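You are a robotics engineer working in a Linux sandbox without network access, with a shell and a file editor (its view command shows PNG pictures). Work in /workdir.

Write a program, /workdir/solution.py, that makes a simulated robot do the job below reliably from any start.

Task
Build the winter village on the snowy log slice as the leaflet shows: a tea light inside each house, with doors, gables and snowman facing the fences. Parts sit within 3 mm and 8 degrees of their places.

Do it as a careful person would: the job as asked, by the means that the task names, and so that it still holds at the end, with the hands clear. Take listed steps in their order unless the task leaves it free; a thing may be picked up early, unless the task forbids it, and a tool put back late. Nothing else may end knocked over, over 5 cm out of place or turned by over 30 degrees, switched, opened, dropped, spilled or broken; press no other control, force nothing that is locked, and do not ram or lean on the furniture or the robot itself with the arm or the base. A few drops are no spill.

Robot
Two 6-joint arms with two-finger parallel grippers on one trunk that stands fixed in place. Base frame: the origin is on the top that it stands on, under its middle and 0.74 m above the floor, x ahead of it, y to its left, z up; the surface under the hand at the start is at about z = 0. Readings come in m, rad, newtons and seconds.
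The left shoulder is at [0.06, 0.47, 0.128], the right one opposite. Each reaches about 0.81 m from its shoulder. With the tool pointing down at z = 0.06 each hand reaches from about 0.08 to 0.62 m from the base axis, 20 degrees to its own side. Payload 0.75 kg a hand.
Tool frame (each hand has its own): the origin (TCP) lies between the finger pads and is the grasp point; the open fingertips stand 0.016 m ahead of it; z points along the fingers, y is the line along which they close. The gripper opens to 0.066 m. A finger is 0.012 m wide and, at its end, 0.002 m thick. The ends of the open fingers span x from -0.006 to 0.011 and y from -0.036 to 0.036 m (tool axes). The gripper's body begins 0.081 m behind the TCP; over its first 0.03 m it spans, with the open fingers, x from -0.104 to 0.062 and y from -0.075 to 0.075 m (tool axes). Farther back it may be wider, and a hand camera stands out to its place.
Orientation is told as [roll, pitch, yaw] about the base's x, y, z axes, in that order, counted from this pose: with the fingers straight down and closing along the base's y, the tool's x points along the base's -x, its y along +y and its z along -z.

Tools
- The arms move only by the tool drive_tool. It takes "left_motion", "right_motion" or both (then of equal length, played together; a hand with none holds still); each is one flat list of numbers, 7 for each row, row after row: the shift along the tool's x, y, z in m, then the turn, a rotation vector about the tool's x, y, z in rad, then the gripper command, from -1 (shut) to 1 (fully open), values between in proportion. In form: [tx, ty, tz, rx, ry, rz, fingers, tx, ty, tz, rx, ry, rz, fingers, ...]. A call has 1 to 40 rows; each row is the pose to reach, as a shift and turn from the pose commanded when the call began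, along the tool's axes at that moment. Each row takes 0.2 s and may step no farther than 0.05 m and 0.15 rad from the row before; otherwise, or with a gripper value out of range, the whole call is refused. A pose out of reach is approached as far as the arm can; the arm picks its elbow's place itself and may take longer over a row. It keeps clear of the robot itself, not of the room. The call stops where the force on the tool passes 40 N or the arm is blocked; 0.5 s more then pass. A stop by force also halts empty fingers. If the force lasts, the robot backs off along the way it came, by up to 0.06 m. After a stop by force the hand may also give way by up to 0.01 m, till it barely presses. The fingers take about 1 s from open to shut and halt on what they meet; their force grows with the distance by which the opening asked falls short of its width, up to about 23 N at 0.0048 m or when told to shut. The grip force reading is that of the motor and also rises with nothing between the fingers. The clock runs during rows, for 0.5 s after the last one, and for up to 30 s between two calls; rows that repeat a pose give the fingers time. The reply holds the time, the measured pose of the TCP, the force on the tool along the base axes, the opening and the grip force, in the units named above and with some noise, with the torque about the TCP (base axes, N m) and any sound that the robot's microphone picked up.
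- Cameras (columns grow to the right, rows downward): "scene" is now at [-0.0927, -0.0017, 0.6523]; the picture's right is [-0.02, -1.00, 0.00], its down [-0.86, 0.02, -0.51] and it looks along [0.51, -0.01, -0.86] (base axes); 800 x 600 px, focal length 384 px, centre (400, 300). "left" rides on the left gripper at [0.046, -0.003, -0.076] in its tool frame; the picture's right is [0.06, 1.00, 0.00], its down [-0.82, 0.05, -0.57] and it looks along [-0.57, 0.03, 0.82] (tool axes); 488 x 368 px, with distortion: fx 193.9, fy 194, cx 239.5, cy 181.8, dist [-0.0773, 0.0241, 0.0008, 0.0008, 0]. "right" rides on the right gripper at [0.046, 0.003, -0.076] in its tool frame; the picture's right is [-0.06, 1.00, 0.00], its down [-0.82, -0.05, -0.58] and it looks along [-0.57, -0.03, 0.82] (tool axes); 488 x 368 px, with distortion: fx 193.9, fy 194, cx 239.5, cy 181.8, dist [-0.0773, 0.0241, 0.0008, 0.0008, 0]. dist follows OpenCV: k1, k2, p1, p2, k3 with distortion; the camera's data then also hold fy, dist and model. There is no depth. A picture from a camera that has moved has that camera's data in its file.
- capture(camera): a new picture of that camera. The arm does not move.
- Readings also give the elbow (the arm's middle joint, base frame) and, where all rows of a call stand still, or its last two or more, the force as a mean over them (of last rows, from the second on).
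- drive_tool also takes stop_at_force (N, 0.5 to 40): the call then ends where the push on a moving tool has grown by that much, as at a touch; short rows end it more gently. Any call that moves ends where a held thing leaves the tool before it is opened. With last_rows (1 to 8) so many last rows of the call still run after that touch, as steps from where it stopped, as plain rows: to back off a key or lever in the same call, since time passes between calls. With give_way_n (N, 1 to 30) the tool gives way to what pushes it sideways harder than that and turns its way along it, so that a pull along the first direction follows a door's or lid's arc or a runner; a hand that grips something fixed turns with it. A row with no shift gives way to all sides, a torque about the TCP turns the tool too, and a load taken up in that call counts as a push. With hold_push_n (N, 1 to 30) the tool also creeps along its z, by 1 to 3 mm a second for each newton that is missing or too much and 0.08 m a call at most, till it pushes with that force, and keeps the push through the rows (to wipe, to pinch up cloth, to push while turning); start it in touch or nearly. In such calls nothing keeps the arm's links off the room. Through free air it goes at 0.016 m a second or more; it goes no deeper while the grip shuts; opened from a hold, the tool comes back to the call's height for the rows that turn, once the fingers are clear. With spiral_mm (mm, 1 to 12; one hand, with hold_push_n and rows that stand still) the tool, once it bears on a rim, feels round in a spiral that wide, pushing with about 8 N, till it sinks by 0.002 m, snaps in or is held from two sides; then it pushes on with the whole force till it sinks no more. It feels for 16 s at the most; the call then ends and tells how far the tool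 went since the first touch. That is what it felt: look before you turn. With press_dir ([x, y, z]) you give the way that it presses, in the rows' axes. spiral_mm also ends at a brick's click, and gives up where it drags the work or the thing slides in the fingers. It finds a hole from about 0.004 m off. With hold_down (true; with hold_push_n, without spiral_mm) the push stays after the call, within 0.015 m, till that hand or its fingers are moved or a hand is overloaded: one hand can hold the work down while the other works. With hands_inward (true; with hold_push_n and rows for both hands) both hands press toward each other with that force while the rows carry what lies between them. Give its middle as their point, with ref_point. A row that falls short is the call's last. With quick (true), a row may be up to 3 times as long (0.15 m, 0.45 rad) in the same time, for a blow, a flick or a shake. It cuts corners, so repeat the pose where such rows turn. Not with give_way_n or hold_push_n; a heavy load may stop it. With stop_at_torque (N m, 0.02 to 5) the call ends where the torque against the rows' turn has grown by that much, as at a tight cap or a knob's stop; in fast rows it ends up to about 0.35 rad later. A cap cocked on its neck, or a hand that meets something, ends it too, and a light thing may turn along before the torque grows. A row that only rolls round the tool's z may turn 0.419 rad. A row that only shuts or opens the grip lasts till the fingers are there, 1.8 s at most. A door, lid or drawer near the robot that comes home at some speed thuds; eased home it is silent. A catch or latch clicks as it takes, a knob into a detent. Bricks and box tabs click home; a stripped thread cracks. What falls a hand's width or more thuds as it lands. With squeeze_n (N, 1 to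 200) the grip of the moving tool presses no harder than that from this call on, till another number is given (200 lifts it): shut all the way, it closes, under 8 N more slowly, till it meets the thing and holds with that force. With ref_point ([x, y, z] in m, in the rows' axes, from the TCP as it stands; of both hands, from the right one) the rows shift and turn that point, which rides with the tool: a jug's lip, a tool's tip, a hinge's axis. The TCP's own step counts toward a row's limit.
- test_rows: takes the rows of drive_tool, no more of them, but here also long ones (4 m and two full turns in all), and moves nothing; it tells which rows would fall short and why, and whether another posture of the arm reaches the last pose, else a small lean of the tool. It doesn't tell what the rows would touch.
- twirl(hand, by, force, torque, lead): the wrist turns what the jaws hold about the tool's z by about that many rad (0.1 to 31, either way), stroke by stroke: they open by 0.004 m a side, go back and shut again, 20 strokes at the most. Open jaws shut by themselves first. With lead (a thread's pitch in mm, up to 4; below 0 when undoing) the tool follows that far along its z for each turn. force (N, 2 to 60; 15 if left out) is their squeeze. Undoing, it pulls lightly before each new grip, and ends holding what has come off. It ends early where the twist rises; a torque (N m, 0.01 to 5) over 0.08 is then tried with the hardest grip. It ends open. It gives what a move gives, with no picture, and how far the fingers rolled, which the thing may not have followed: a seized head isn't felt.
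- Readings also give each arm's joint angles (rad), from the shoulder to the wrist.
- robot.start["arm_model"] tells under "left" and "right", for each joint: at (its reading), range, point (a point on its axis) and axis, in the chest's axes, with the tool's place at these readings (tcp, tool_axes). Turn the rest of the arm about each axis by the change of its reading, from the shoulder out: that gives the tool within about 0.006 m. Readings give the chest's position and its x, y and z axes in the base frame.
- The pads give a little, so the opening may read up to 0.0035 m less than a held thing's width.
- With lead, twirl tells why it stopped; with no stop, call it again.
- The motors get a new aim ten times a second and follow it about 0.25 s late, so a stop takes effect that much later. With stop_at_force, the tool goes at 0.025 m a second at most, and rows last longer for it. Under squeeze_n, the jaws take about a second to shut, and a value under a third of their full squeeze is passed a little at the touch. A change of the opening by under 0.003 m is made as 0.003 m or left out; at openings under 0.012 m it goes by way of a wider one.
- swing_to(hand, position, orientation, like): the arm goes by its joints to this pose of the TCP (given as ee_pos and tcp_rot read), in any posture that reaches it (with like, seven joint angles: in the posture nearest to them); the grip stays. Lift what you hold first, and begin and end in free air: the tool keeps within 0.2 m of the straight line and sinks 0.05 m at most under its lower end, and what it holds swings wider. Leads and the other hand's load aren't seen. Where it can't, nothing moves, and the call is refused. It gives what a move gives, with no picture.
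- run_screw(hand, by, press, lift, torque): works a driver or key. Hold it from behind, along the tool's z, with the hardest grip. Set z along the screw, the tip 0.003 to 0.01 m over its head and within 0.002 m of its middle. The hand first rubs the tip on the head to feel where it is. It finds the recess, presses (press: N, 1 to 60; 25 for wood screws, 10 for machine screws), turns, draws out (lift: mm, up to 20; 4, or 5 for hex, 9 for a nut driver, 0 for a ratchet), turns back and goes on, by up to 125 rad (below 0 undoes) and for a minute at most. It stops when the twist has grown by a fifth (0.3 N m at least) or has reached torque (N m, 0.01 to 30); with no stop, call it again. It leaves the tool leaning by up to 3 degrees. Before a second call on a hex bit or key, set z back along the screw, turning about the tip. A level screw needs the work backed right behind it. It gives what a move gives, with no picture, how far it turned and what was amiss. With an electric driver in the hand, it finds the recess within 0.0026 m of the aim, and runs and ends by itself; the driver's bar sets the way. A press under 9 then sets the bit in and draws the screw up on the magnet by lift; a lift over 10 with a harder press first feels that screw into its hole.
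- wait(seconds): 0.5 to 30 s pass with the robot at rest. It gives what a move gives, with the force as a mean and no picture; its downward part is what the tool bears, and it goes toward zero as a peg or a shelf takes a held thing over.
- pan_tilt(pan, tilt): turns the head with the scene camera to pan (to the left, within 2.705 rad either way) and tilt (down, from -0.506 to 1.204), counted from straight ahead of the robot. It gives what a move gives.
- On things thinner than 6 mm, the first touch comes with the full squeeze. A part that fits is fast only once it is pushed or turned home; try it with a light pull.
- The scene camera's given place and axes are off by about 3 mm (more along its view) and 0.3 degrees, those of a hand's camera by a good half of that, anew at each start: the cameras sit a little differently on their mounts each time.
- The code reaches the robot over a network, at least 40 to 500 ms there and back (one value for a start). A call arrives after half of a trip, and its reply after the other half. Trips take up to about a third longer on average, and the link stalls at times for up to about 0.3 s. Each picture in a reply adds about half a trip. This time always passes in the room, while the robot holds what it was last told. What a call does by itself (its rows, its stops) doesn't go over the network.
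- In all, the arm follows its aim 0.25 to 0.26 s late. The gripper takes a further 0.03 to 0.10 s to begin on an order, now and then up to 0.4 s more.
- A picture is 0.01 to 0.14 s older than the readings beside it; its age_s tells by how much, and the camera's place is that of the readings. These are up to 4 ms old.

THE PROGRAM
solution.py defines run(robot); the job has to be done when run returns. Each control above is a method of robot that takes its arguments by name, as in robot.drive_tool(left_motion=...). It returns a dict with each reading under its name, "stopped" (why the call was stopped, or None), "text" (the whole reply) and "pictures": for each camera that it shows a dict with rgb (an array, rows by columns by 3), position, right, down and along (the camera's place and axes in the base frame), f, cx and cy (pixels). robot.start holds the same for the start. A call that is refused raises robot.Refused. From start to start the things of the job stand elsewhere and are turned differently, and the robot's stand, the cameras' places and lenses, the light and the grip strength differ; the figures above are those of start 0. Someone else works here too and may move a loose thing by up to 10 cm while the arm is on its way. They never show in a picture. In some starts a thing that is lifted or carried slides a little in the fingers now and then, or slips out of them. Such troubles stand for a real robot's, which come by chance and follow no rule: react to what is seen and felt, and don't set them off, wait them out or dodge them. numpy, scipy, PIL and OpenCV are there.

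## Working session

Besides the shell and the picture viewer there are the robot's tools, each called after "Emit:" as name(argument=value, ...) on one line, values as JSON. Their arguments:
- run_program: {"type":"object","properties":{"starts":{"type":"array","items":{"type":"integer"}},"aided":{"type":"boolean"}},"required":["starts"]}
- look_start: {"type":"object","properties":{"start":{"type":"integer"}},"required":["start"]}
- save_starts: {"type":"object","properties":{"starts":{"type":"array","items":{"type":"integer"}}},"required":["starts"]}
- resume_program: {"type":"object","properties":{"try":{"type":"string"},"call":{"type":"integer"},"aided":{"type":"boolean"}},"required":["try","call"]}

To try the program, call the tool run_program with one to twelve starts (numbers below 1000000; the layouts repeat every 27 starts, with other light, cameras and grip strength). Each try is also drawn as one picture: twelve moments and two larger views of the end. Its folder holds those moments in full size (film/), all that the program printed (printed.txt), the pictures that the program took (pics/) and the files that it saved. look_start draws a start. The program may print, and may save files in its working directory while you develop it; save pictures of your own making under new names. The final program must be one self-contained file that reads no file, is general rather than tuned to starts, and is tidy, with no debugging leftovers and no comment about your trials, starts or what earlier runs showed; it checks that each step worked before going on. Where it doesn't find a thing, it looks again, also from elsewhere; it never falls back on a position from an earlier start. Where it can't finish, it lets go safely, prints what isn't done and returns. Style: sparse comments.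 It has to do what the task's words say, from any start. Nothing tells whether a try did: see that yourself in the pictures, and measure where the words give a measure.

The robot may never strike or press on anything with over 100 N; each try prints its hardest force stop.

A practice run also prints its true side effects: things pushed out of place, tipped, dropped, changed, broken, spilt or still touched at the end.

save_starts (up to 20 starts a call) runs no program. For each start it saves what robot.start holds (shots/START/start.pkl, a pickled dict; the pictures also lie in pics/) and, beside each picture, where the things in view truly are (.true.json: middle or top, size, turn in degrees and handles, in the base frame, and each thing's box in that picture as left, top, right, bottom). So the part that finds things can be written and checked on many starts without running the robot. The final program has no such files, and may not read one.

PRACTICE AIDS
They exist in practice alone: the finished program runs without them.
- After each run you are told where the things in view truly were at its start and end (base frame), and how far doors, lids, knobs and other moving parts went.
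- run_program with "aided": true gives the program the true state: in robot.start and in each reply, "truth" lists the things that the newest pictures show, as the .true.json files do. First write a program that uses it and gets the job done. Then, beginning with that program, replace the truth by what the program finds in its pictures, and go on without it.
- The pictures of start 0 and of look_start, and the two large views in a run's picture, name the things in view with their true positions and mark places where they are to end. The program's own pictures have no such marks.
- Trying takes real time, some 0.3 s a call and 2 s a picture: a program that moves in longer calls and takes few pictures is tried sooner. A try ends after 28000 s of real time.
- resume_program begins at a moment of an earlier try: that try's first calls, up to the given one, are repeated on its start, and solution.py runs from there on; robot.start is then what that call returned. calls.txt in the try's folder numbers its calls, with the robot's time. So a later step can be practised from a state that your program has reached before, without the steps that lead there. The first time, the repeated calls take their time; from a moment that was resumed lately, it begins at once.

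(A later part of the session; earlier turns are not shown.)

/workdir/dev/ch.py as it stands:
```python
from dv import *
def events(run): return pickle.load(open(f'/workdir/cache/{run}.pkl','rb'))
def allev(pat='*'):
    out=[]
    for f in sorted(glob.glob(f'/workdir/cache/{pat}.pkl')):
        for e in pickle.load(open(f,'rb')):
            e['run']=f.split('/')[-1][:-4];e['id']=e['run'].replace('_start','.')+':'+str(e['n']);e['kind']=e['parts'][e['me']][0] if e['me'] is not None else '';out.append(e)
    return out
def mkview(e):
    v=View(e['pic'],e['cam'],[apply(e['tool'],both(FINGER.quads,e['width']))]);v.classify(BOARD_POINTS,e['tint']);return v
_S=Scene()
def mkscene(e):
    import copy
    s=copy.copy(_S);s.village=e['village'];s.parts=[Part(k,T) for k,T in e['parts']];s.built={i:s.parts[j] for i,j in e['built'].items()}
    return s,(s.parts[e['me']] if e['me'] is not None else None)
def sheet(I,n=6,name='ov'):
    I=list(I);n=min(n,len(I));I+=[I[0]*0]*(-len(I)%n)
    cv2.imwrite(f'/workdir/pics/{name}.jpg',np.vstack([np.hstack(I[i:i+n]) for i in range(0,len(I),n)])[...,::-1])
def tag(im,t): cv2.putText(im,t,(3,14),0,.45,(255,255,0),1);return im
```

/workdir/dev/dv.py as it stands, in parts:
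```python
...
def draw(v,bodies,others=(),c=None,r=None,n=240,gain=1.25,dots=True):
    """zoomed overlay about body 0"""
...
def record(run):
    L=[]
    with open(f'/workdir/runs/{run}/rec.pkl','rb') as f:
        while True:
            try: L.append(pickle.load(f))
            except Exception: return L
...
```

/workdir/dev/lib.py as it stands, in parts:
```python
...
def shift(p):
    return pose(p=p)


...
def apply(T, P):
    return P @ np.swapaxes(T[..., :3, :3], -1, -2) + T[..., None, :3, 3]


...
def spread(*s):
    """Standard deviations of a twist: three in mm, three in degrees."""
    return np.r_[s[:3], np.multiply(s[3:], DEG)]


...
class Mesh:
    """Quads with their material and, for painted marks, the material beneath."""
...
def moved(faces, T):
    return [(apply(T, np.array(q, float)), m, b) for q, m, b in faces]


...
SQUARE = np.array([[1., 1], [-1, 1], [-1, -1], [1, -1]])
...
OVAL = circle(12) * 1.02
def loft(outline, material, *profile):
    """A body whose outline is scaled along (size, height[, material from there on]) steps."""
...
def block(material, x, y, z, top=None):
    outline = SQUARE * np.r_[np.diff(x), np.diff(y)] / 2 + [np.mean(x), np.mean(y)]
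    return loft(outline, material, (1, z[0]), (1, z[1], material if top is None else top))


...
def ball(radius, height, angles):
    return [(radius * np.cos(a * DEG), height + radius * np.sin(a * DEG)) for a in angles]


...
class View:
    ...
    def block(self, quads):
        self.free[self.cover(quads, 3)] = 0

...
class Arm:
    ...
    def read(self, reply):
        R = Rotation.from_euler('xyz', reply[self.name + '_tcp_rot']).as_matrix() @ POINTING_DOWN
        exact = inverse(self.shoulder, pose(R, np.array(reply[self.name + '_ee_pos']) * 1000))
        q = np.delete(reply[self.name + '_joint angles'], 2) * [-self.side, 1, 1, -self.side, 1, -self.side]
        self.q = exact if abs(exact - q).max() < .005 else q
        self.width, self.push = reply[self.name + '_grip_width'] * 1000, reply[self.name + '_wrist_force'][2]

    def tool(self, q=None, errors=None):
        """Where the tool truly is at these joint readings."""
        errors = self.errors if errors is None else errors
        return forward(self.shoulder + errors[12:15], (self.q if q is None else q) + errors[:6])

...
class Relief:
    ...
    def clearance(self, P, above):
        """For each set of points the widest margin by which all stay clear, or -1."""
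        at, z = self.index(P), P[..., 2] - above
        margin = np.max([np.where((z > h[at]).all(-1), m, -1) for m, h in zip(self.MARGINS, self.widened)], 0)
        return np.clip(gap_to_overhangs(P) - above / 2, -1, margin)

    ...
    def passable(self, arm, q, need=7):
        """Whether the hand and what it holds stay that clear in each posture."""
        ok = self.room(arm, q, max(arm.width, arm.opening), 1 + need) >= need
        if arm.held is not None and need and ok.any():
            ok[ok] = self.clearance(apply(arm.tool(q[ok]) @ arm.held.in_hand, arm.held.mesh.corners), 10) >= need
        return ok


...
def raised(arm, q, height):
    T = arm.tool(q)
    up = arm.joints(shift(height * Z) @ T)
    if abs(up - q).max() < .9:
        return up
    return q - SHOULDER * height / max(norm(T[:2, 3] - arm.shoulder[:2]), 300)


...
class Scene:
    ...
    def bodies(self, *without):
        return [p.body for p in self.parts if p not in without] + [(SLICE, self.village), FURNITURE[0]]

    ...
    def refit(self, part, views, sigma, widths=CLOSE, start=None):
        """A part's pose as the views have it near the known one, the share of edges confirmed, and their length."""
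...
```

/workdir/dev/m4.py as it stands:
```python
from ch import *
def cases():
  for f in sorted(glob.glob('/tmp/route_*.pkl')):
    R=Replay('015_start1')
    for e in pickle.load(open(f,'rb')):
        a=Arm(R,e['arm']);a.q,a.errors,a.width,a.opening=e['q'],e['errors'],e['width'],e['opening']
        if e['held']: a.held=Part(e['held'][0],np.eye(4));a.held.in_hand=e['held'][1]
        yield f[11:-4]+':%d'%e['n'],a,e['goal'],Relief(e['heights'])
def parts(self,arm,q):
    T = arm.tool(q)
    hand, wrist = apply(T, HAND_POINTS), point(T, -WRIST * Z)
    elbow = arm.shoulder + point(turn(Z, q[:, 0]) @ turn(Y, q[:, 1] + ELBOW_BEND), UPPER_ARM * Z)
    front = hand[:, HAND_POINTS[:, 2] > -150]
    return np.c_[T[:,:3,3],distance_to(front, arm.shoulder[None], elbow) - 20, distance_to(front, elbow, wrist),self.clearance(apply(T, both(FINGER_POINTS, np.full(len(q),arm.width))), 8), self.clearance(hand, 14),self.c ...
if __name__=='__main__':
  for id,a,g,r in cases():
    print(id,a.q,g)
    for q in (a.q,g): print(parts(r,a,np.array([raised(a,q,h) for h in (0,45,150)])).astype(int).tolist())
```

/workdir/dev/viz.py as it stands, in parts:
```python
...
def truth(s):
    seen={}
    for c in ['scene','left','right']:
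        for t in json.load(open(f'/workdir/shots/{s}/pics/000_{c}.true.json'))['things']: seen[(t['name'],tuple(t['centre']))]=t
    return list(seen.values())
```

```bash
cd /workdir/dev; export OMP_NUM_THREADS=1 OPENBLAS_NUM_THREADS=1; cat > m13.py <<'E'
from m4 import *
for id,a,g,r in cases():
    if not id.startswith('018'): continue
    print(id,a.tool()[:3,3],'goal',a.tool(g)[:3,3],parts(r,a,g[None]))
    for q0 in (a.q,g)[:2 if id.endswith('479') else 1]:
      q=np.array([raised(a,q0,h) for h in (0,20,45,75,110,150)])
      print(np.c_[parts(r,a,q),r.clearance(apply(a.tool(q)@a.held.in_hand,a.held.mesh.corners),10).round(1),r.passable(a,q)].tolist())
L=record('018_start17')
for i in range(476,488):
    r=L[i][2];print(i,np.array(r['left_ee_pos'])*1000,r['left_wrist_force'],r['left_grip_width'])
E
python m13.py
```

```text
018_start17:479 [568.61 233.62  53.64] goal [391.95 420.72  54.7 ] [[392. 421.  55. 202.  51.  12.  12.  12.]]
[[569.0, 234.0, 54.0, 314.0, 65.0, 7.0, -1.0, 12.0, 12.0, 0.0], [569.0, 234.0, 74.0, 311.0, 65.0, 4.0, -1.0, 12.0, 5.6, 0.0], [569.0, 234.0, 99.0, 308.0, 65.0, 2.0, -1.0, 12.0, -1.0, 0.0], [569.0, 234.0, 129.0, 303.0, 65.0, -1.0, -1.0, 12.0, -1.0, 0.0], [569.0, 234.0, 164.0, 297.0, 65.0, -1.0, -1.0, 12.0, -1.0, 0.0], [569.0, 234.0, 204.0, 289.0, 65.0, 8.0, -1.0, 12.0, -1.0, 0.0]]
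[[392.0, 421.0, 55.0, 202.0, 51.0, 12.0, 12.0, 12.0, 12.0, 1.0], [392.0, 421.0, 75.0, 199.0, 49.0, 12.0, 12.0, 12.0, 12.0, 1.0], [392.0, 421.0, 100.0, 193.0, 45.0, 12.0, 12.0, 12.0, 12.0, 1.0], [392.0, 421.0, 130.0, 186.0, 41.0, 12.0, 12.0, 12.0, 12.0, 1.0], [392.0, 421.0, 165.0, 177.0, 35.0, 12.0, 12.0, 12.0, 12.0, 1.0], [392.0, 421.0, 204.0, 203.0, 52.0, 12.0, 12.0, 12.0, 12.0, 1.0]]
018_start17:480 [567.01 234.01 102.01] goal [300. 430. 220.] [[300. 430. 220. 187.  59.  12.  12.  12.]]
[[567.0, 234.0, 102.0, 307.0, 65.0, 0.0, -1.0, 12.0, -0.8, 0.0], [567.0, 234.0, 122.0, 304.0, 65.0, -1.0, -1.0, 12.0, -0.8, 0.0], [567.0, 234.0, 147.0, 300.0, 65.0, -1.0, -1.0, 12.0, -0.7, 0.0], [567.0, 234.0, 177.0, 294.0, 65.0, 4.0, -1.0, 12.0, -1.0, 0.0], [567.0, 234.0, 212.0, 287.0, 65.0, 12.0, -1.0, 12.0, -1.0, 0.0], [567.0, 234.0, 252.0, 279.0, 65.0, 12.0, -1.0, 12.0, -1.0, 0.0]]
018_start17:481 [566.92 234.59 151.49] goal [300. 430. 220.] [[300. 430. 220. 187.  59.  12.  12.  12.]]
[[567.0, 235.0, 151.0, 299.0, 65.0, -0.0, -1.0, 12.0, 0.2, 0.0], [567.0, 235.0, 171.0, 295.0, 65.0, 2.0, -1.0, 12.0, -1.0, 0.0], [567.0, 235.0, 196.0, 290.0, 65.0, 7.0, -1.0, 12.0, -1.0, 0.0], [567.0, 235.0, 226.0, 284.0, 65.0, 12.0, -1.0, 12.0, -1.0, 0.0], [567.0, 235.0, 261.0, 276.0, 65.0, 12.0, -1.0, 12.0, -1.0, 0.0], [567.0, 235.0, 301.0, 267.0, 65.0, 12.0, -1.0, 12.0, -1.0, 0.0]]
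018_start17:482 [565.82 234.98 201.88] goal [300. 430. 220.] [[300. 430. 220. 187.  59.  12.  12.  12.]]
[[566.0, 235.0, 202.0, 289.0, 65.0, 10.0, -1.0, 12.0, -1.0, 0.0], [566.0, 235.0, 222.0, 285.0, 65.0, 12.0, -1.0, 12.0, -1.0, 0.0], [566.0, 235.0, 247.0, 279.0, 65.0, 12.0, -1.0, 12.0, -1.0, 0.0], [566.0, 235.0, 277.0, 273.0, 65.0, 12.0, -1.0, 12.0, -1.0, 0.0], [566.0, 235.0, 312.0, 264.0, 65.0, 12.0, -1.0, 12.0, -1.0, 0.0], [566.0, 235.0, 352.0, 253.0, 65.0, 12.0, -1.0, 12.0, -1.0, 0.0]]
018_start17:483 [565.94 235.9  251.55] goal [391.95 420.72  54.7 ] [[392. 421.  55. 202.  51.  12.  12.  12.]]
[[566.0, 236.0, 252.0, 278.0, 65.0, 12.0, -1.0, 12.0, -1.0, 0.0], [566.0, 236.0, 272.0, 274.0, 65.0, 12.0, -1.0, 12.0, -1.0, 0.0], [566.0, 236.0, 297.0, 268.0, 65.0, 12.0, -1.0, 12.0, -1.0, 0.0], [566.0, 236.0, 327.0, 260.0, 65.0, 12.0, -1.0, 12.0, -1.0, 0.0], [566.0, 236.0, 362.0, 249.0, 65.0, 12.0, -1.0, 12.0, -1.0, 0.0], [515.0, 249.0, 392.0, 278.0, 65.0, 12.0, 12.0, 12.0, 12.0, 1.0]]
476 [572.6 239.4  32.8] [-2.1, 0.4, 0.8] 0.0153
477 [572.2 238.2  58. ] [0.1, -0.1, -2.1] 0.0153Traceback (most recent call last):
  File "/workdir/dev/m13.py", line 10, in <module>
    r=L[i][2];print(i,np.array(r['left_ee_pos'])*1000,r['left_wrist_force'],r['left_grip_width'])
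                               ~^^^^^^^^^^^^^^^
KeyError: 'left_ee_pos'
```

```bash
cd /workdir; cat > dev/st.py <<'E'
import sys,re,glob,numpy as np,collections
np.set_printoptions(precision=2,suppress=True,linewidth=170)
S=collections.defaultdict(list);P=collections.defaultdict(list);H=collections.defaultdict(list);K=collections.defaultdict(list)
num=lambda l:[float(x) for x in re.findall(r'-?\d+\.?\d*',l.split(']',1)[1])]
for pat in sys.argv[1:]:
  for f in glob.glob(f'/workdir/runs/{pat}*/log.txt'):
    for l in open(f):
        m=re.match(r'\[\d+\] (SEATED|PECK|hold|look) ([a-z ]+) ',l)
        if m:
            k=m[2] if 'fir' in m[2] else m[2].split()[-1]
            {'SEATED':S,'PECK':P,'hold':H,'look':K}[m[1]][k].append(num(l))
for k in S:
    a=np.array(S[k]);p=np.array(P[k]);h=np.array(H[k]);lk=np.array(K[k])
    print(f'{k:10} n={len(a):3} freez',np.percentile(a[:,2],[0,50,100]),'gain',np.percentile(a[:,6]-a[:,13],[50,100]),'share',np.percentile(np.maximum(a[:,6],a[:,13]),[0,50]),'pecks',np.bincount(p[:,0].astype(int)),'hold',np.percentile(np.maximum(h[:,6],h[:,13]),[0,50]),'look',np.percentile(lk[:,7],[5,20,50]))
E
python dev/st.py 018
```

```text
light      n= 30 freez [-1.6 -0.8  0.7] gain [0.01 0.04] share [0.53 0.77] pecks [18] hold [0.47 0.7 ] look [0.56 0.68 0.77]
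house      n= 19 freez [-1.1 -0.4 -0.1] gain [0.   0.02] share [0.66 0.73] pecks [16] hold [0.57 0.78] look [0.71 0.75 0.83]
roof       n= 48 freez [0.2 1.5 2.4] gain [0.01 0.08] share [0.49 0.61] pecks [15  2] hold [0.38 0.69] look [0.73 0.82 0.85]
tower      n= 10 freez [-4.   -2.65 -0.9 ] gain [0.05 0.3 ] share [0.5  0.66] pecks [5] hold [0.65 0.72] look [0.66 0.69 0.76]
spire      n= 14 freez [-0.9  1.4  2.7] gain [0.03 0.08] share [0.54 0.61] pecks [5] hold [0.45 0.55] look [0.44 0.61 0.67]
green fir  n= 27 freez [-0.7  2.1  4.6] gain [0.04 0.13] share [0.34 0.56] pecks [10] hold [0.4  0.56] look [0.31 0.38 0.45]
teal fir   n= 11 freez [-0.9  0.   3.1] gain [0.01 0.06] share [0.52 0.59] pecks [4 1] hold [0.49 0.56] look [0.47 0.54 0.62]
lamp       n= 11 freez [-1.6 -0.5  0.1] gain [0.   0.02] share [0.47 0.55] pecks [4] hold [0.53 0.62] look [0.49 0.5  0.54]
snowman    n= 11 freez [-0.7 -0.1  0.7] gain [0.   0.02] share [0.41 0.46] pecks [4] hold [0.37 0.49] look [0.42 0.45 0.48]
fence      n= 17 freez [-1.   0.5  1.2] gain [0.02 0.16] share [0.31 0.38] pecks [7 1] hold [0.3  0.48] look [0.33 0.41 0.45]
```

```bash
cd /workdir/dev; export OMP_NUM_THREADS=1 OPENBLAS_NUM_THREADS=1; cat m9.py; cat > m14.py <<'E'
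from ch import *
import sys
E=[e for e in allev('018_start[38]') if e['kind']==sys.argv[1]]
I=[]
for e in E[::max(1,len(E)//9)][:9]:
    v=mkview(e);s,p=mkscene(e)
    T,sh,due=s.refit(p,[v],spread(2,2,2,2,2,3))
    I+=[tag(draw(v,[(p.mesh,T)],s.bodies(p),n=300,dots=d),f"{e['id']} {e['who'][0]} {sh:.2f}") for d in (0,1)]
sheet(I)
E
python m14.py fence
```

```text
from ch import *
import sys
lib.note=lambda *a:None
def lamp(p): return Mesh(loft(OVAL, BLACK, (p[0], 0), (p[0], p[1]), (p[2], p[3]), (p[2], p[4]), (p[5], p[6], YELLOW), (p[7], p[8], BLACK), (p[9], p[8]+.1),(.5, p[10])))
def fir(c): return lambda p: Mesh(loft(ROUND, WOOD, (8, 0), (8, p[0])),loft(OVAL, c, (p[1], p[2]), (p[3], p[4]), (p[5], (p[4]+p[7])/2), (p[6], p[7])), trust=.5)
def snow(p):
    def ahead(faces, height, heading=0): return moved(faces, shift(height * Z) @ turn(Z, heading * DEG) @ turn(Y, -np.pi / 2))
    face = ahead(loft(circle(6), ORANGE, (1.5, 7.5), (.5, p[11])), p[12])
    for radius, height, heading in ((8.6, p[13], -23), (8.6, p[13], 23), (12.3, p[14], 0), (12.3, p[15], 0)):
        face += ahead(loft(circle(6), BLACK, *ball(1.2, radius, (-30, 10, 60))), height, heading)
    return Mesh(face, loft(ROUND, WHITE, (p[0], 0), *ball(p[1], p[2], (-38, -12, 12, 36, 56)), (7.1, p[3], RED), (p[4], p[3]+.5),
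                           (p[4], p[3]+2), (7, p[3]+2.6, WHITE), *ball(p[5], p[6], (-12, 10)), (7.7, p[7], BLACK), (p[8], p[7]+.1),
                           (p[8], p[7]+1.5), (p[9], p[7]+1.6), (p[9], p[10])))
def tower(p): return Mesh(loft(SQUARE, CREAM, (13, 0), (13, p[0])), loft(SQUARE, WOOD, (p[1], p[0]), (p[1], p[2])),
                  around(mark(OVAL, (p[3], p[3]), (0, p[4]), 13, BLUE, CREAM) + mark(OVAL, (p[5], p[6]), (0, p[7]), 13, YELLOW, CREAM), range(4)))
F={'lamp':(lamp,[6.9,12,2,20,50,5.5,52,7.5,66,8.5,74]),'green fir':(fir(FIR),[17.5,12.6,21,18,25,10.8,2.5,82]),'teal fir':(fir(TEAL),[17.5,10,21,14.5,25,8.7,2.5,60]),
 'snowman':(snow,[9.8,12.7,22,33.5,8.8,8.7,41,45,9.3,6.2,56,15,40,42,25,19]),'tower':(tower,[84.5,5,91,7,74,4.2,7.5,50])}
A=allev()
for kind in sys.argv[1:]:
    make,p=F[kind];p=np.array(p,float);G=[];last=None
    for e in A:
        tour=e['who'][0]=='tour'
        if not (tour or e['kind']==kind and e['who'][0] in('look_at',)): last=None;continue
        sc,me=mkscene(e)
        for part in ([q for q in sc.built.values() if q.kind==kind][:1] if tour else [me]):
            if tour:
                i=[i for i,q in sc.built.items() if q is part][0];part.T=max(sc.seats(i,part),key=lambda T:np.trace(inv(T)@part.T))
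            if not part.upright or norm(e['cam'][:3,3]-part.centre)>270: continue
            if kind=='snowman' and not tour and e['who'][1]!='pick': continue
            v=mkview(e)
            if not v.shows(part.centre[None])[0]: continue
            if tour:
                M=refine(sc.slice(),[v],spread(1.5,1.5,.7,.2,.2,.5),sc.village,[q.body for q in sc.parts],CLOSE)[0];v.T=inv(M)@v.T
            if tour and last==e['run']: G[-1][1].append(v)
            else: G.append([part.T,[v],sc.bodies(part),tour])
            last=e['run'] if tour else None
    G=[g for g in G if g[3]][:6]+[g for g in G if not g[3]][:16]
    print(kind,[len(g[1]) for g in G])
    def score(p):
        m=make(p);return np.divide(*sum(agreement([(m,T)],V,o) for T,V,o,_ in G))
    for step in (1,.6,.3):
        for g in G: g[0]=refine([(make(p),g[0])],g[1],spread(*([.4,.4] if g[3] else [1.5,1.5]),.05,.05,.05,4),None,g[2],CLOSE[1:])[0]@g[0]
        s=score(p);print(round(s,3),p)
        for i in range(len(p)):
            d=np.eye(len(p))[i]*step*(.5 if p[i]<15 else 1)
            for sg in (1,-1):
                moved_=False
                while (t:=score(p+sg*d))>s+.0015: p,s,moved_=p+sg*d,t,True
                if moved_: break
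    print(round(s,3),p)
```

View /workdir/pics/ov.jpg

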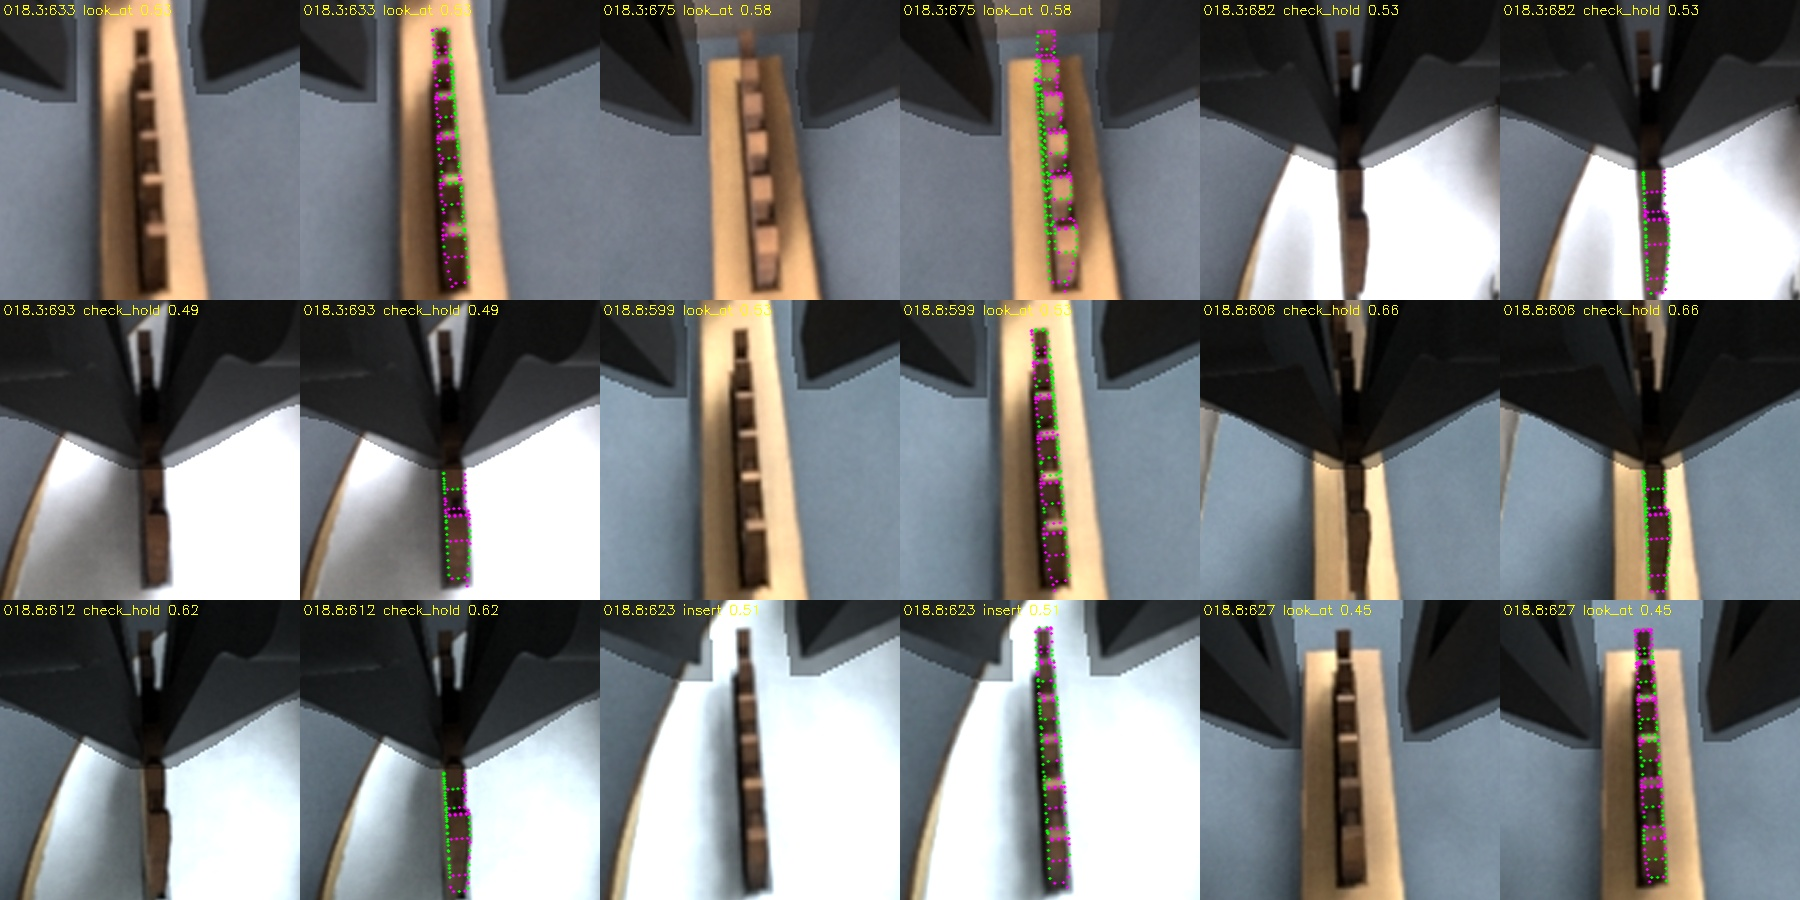

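```bash
cd /workdir/dev; export OMP_NUM_THREADS=1 OPENBLAS_NUM_THREADS=1; python - <<'E'
s=open('m9.py').read()
s=s.replace("F={'lamp'","""def fence(p):
    picket = loft(SQUARE, RUST, ((p[0], p[1]), p[4]), ((p[0], p[1]), p[2]), ((p[0], .1), p[3]))
    picket = [(q, WOOD if np.cross(q[2] - q[0], q[3] - q[1])[2] > 1 else m, b) for q, m, b in picket]
    return Mesh(block(RUST, (-2, 2), (-28, 28), (0, p[4])), *[moved(picket, shift(y * Y)) for y in np.linspace(-p[9], p[9], 6)],
                *[block(RUST, (-p[10], p[10]), (-22, 22), z) for z in ((p[5], p[6]), (p[7], p[8]))])
def spire(p): return Mesh(loft(SQUARE, DARK, (14.5, 0), (14.5, p[0], GREEN), (p[1], p[2]), (p[3], p[4])),
                  loft(OVAL, YELLOW, *ball(p[5], p[6], (-70, -25, 25, 70))))
F={'fence':(fence,[2,3,30.5,34,11,14.5,18,25,28,25,1.9]),'spire':(spire,[12,7,21,.8,52,2.4,54.5]),'lamp'""").replace("A=allev()","A=allev('018*')").replace("[1.5,1.5]),.05,.05,.05,4)","[1.5,1.5]),.05,.05,2 if kind=='fence' else .05,4)")
open('m9.py','w').write(s)
E
(python m9.py fence spire > /tmp/a.txt 2>&1 & python m9.py tower 'green fir' > /tmp/b.txt 2>&1; wait); cat /tmp/a.txt /tmp/b.txt; python - <<'E'
from dv import *
print({t['name']:t['size'] for s in (1,3) for t in truth(s)})
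E
```

```text
fence [4, 9, 4, 4, 1, 1, 1, 1, 1, 1, 1, 1, 1, 1, 1, 1, 1, 1, 1]
0.422 [ 2.   3.  30.5 34.  11.  14.5 18.  25.  28.  25.   1.9]
0.485 [ 2.   3.  31.5 34.  11.  14.5 18.  25.  28.  25.   2.9]
0.493 [ 2.   3.  32.1 34.  11.  14.5 18.  25.  28.  25.   2.9]
0.494 [ 2.   3.  32.4 34.  11.  14.5 18.  25.  28.  25.   2.9]
spire [3, 2, 2, 4, 3, 3, 1, 1, 1, 1, 1, 1, 1, 1, 1, 1, 1, 1, 1, 1, 1, 1]
0.559 [12.   7.  21.   0.8 52.   2.4 54.5]
0.613 [12.   8.  22.   0.8 52.   2.4 54.5]
0.624 [12.3  8.  22.   0.8 52.6  2.4 55.1]
0.624 [12.3  8.  22.   0.8 52.6  2.4 55.1]
tower [2, 2, 2, 3, 1, 2, 1, 1, 1, 1, 1, 1, 1, 1, 1, 1, 1, 1]
0.7 [84.5  5.  91.   7.  74.   4.2  7.5 50. ]
0.751 [84.5  5.  93.   7.  73.   4.2  7.5 50. ]
0.757 [84.5  5.  92.4  7.  73.   4.2  7.5 49.4]
0.757 [84.5  5.  92.4  7.  73.   4.2  7.5 49.4]
green fir [3, 3, 7, 3, 3, 1, 1, 1, 1, 1, 1, 1, 1, 1, 1, 1, 1, 1, 1, 1, 1]
0.448 [17.5 12.6 21.  18.  25.  10.8  2.5 82. ]
0.47 [17.5 12.6 21.  18.  26.  10.8  2.5 82. ]
0.471 [17.5 12.6 21.  18.  26.  10.8  2.5 82. ]
0.471 [17.5 12.6 21.  18.  26.  10.8  2.5 82. ]
{'snowy log slice': [0.31, 0.22, 0.03], 'battery tea light': [0.035, 0.035, 0.036], 'red cottage': [0.048, 0.048, 0.046], 'red gabled roof': [0.058, 0.051, 0.04], 'white chapel': [0.048, 0.048, 0.046], 'white gabled roof': [0.058, 0.051, 0.04], 'blue cottage': [0.048, 0.048, 0.046], 'blue gabled roof': [0.058, 0.051, 0.04], 'clock tower': [0.026, 0.026, 0.091], 'tower spire': [0.029, 0.029, 0.057], 'green village fir': [0.036, 0.036, 0.085], 'teal village fir': [0.029, 0.029, 0.062], 'picket fence': [0.056, 0.004, 0.034]}
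```

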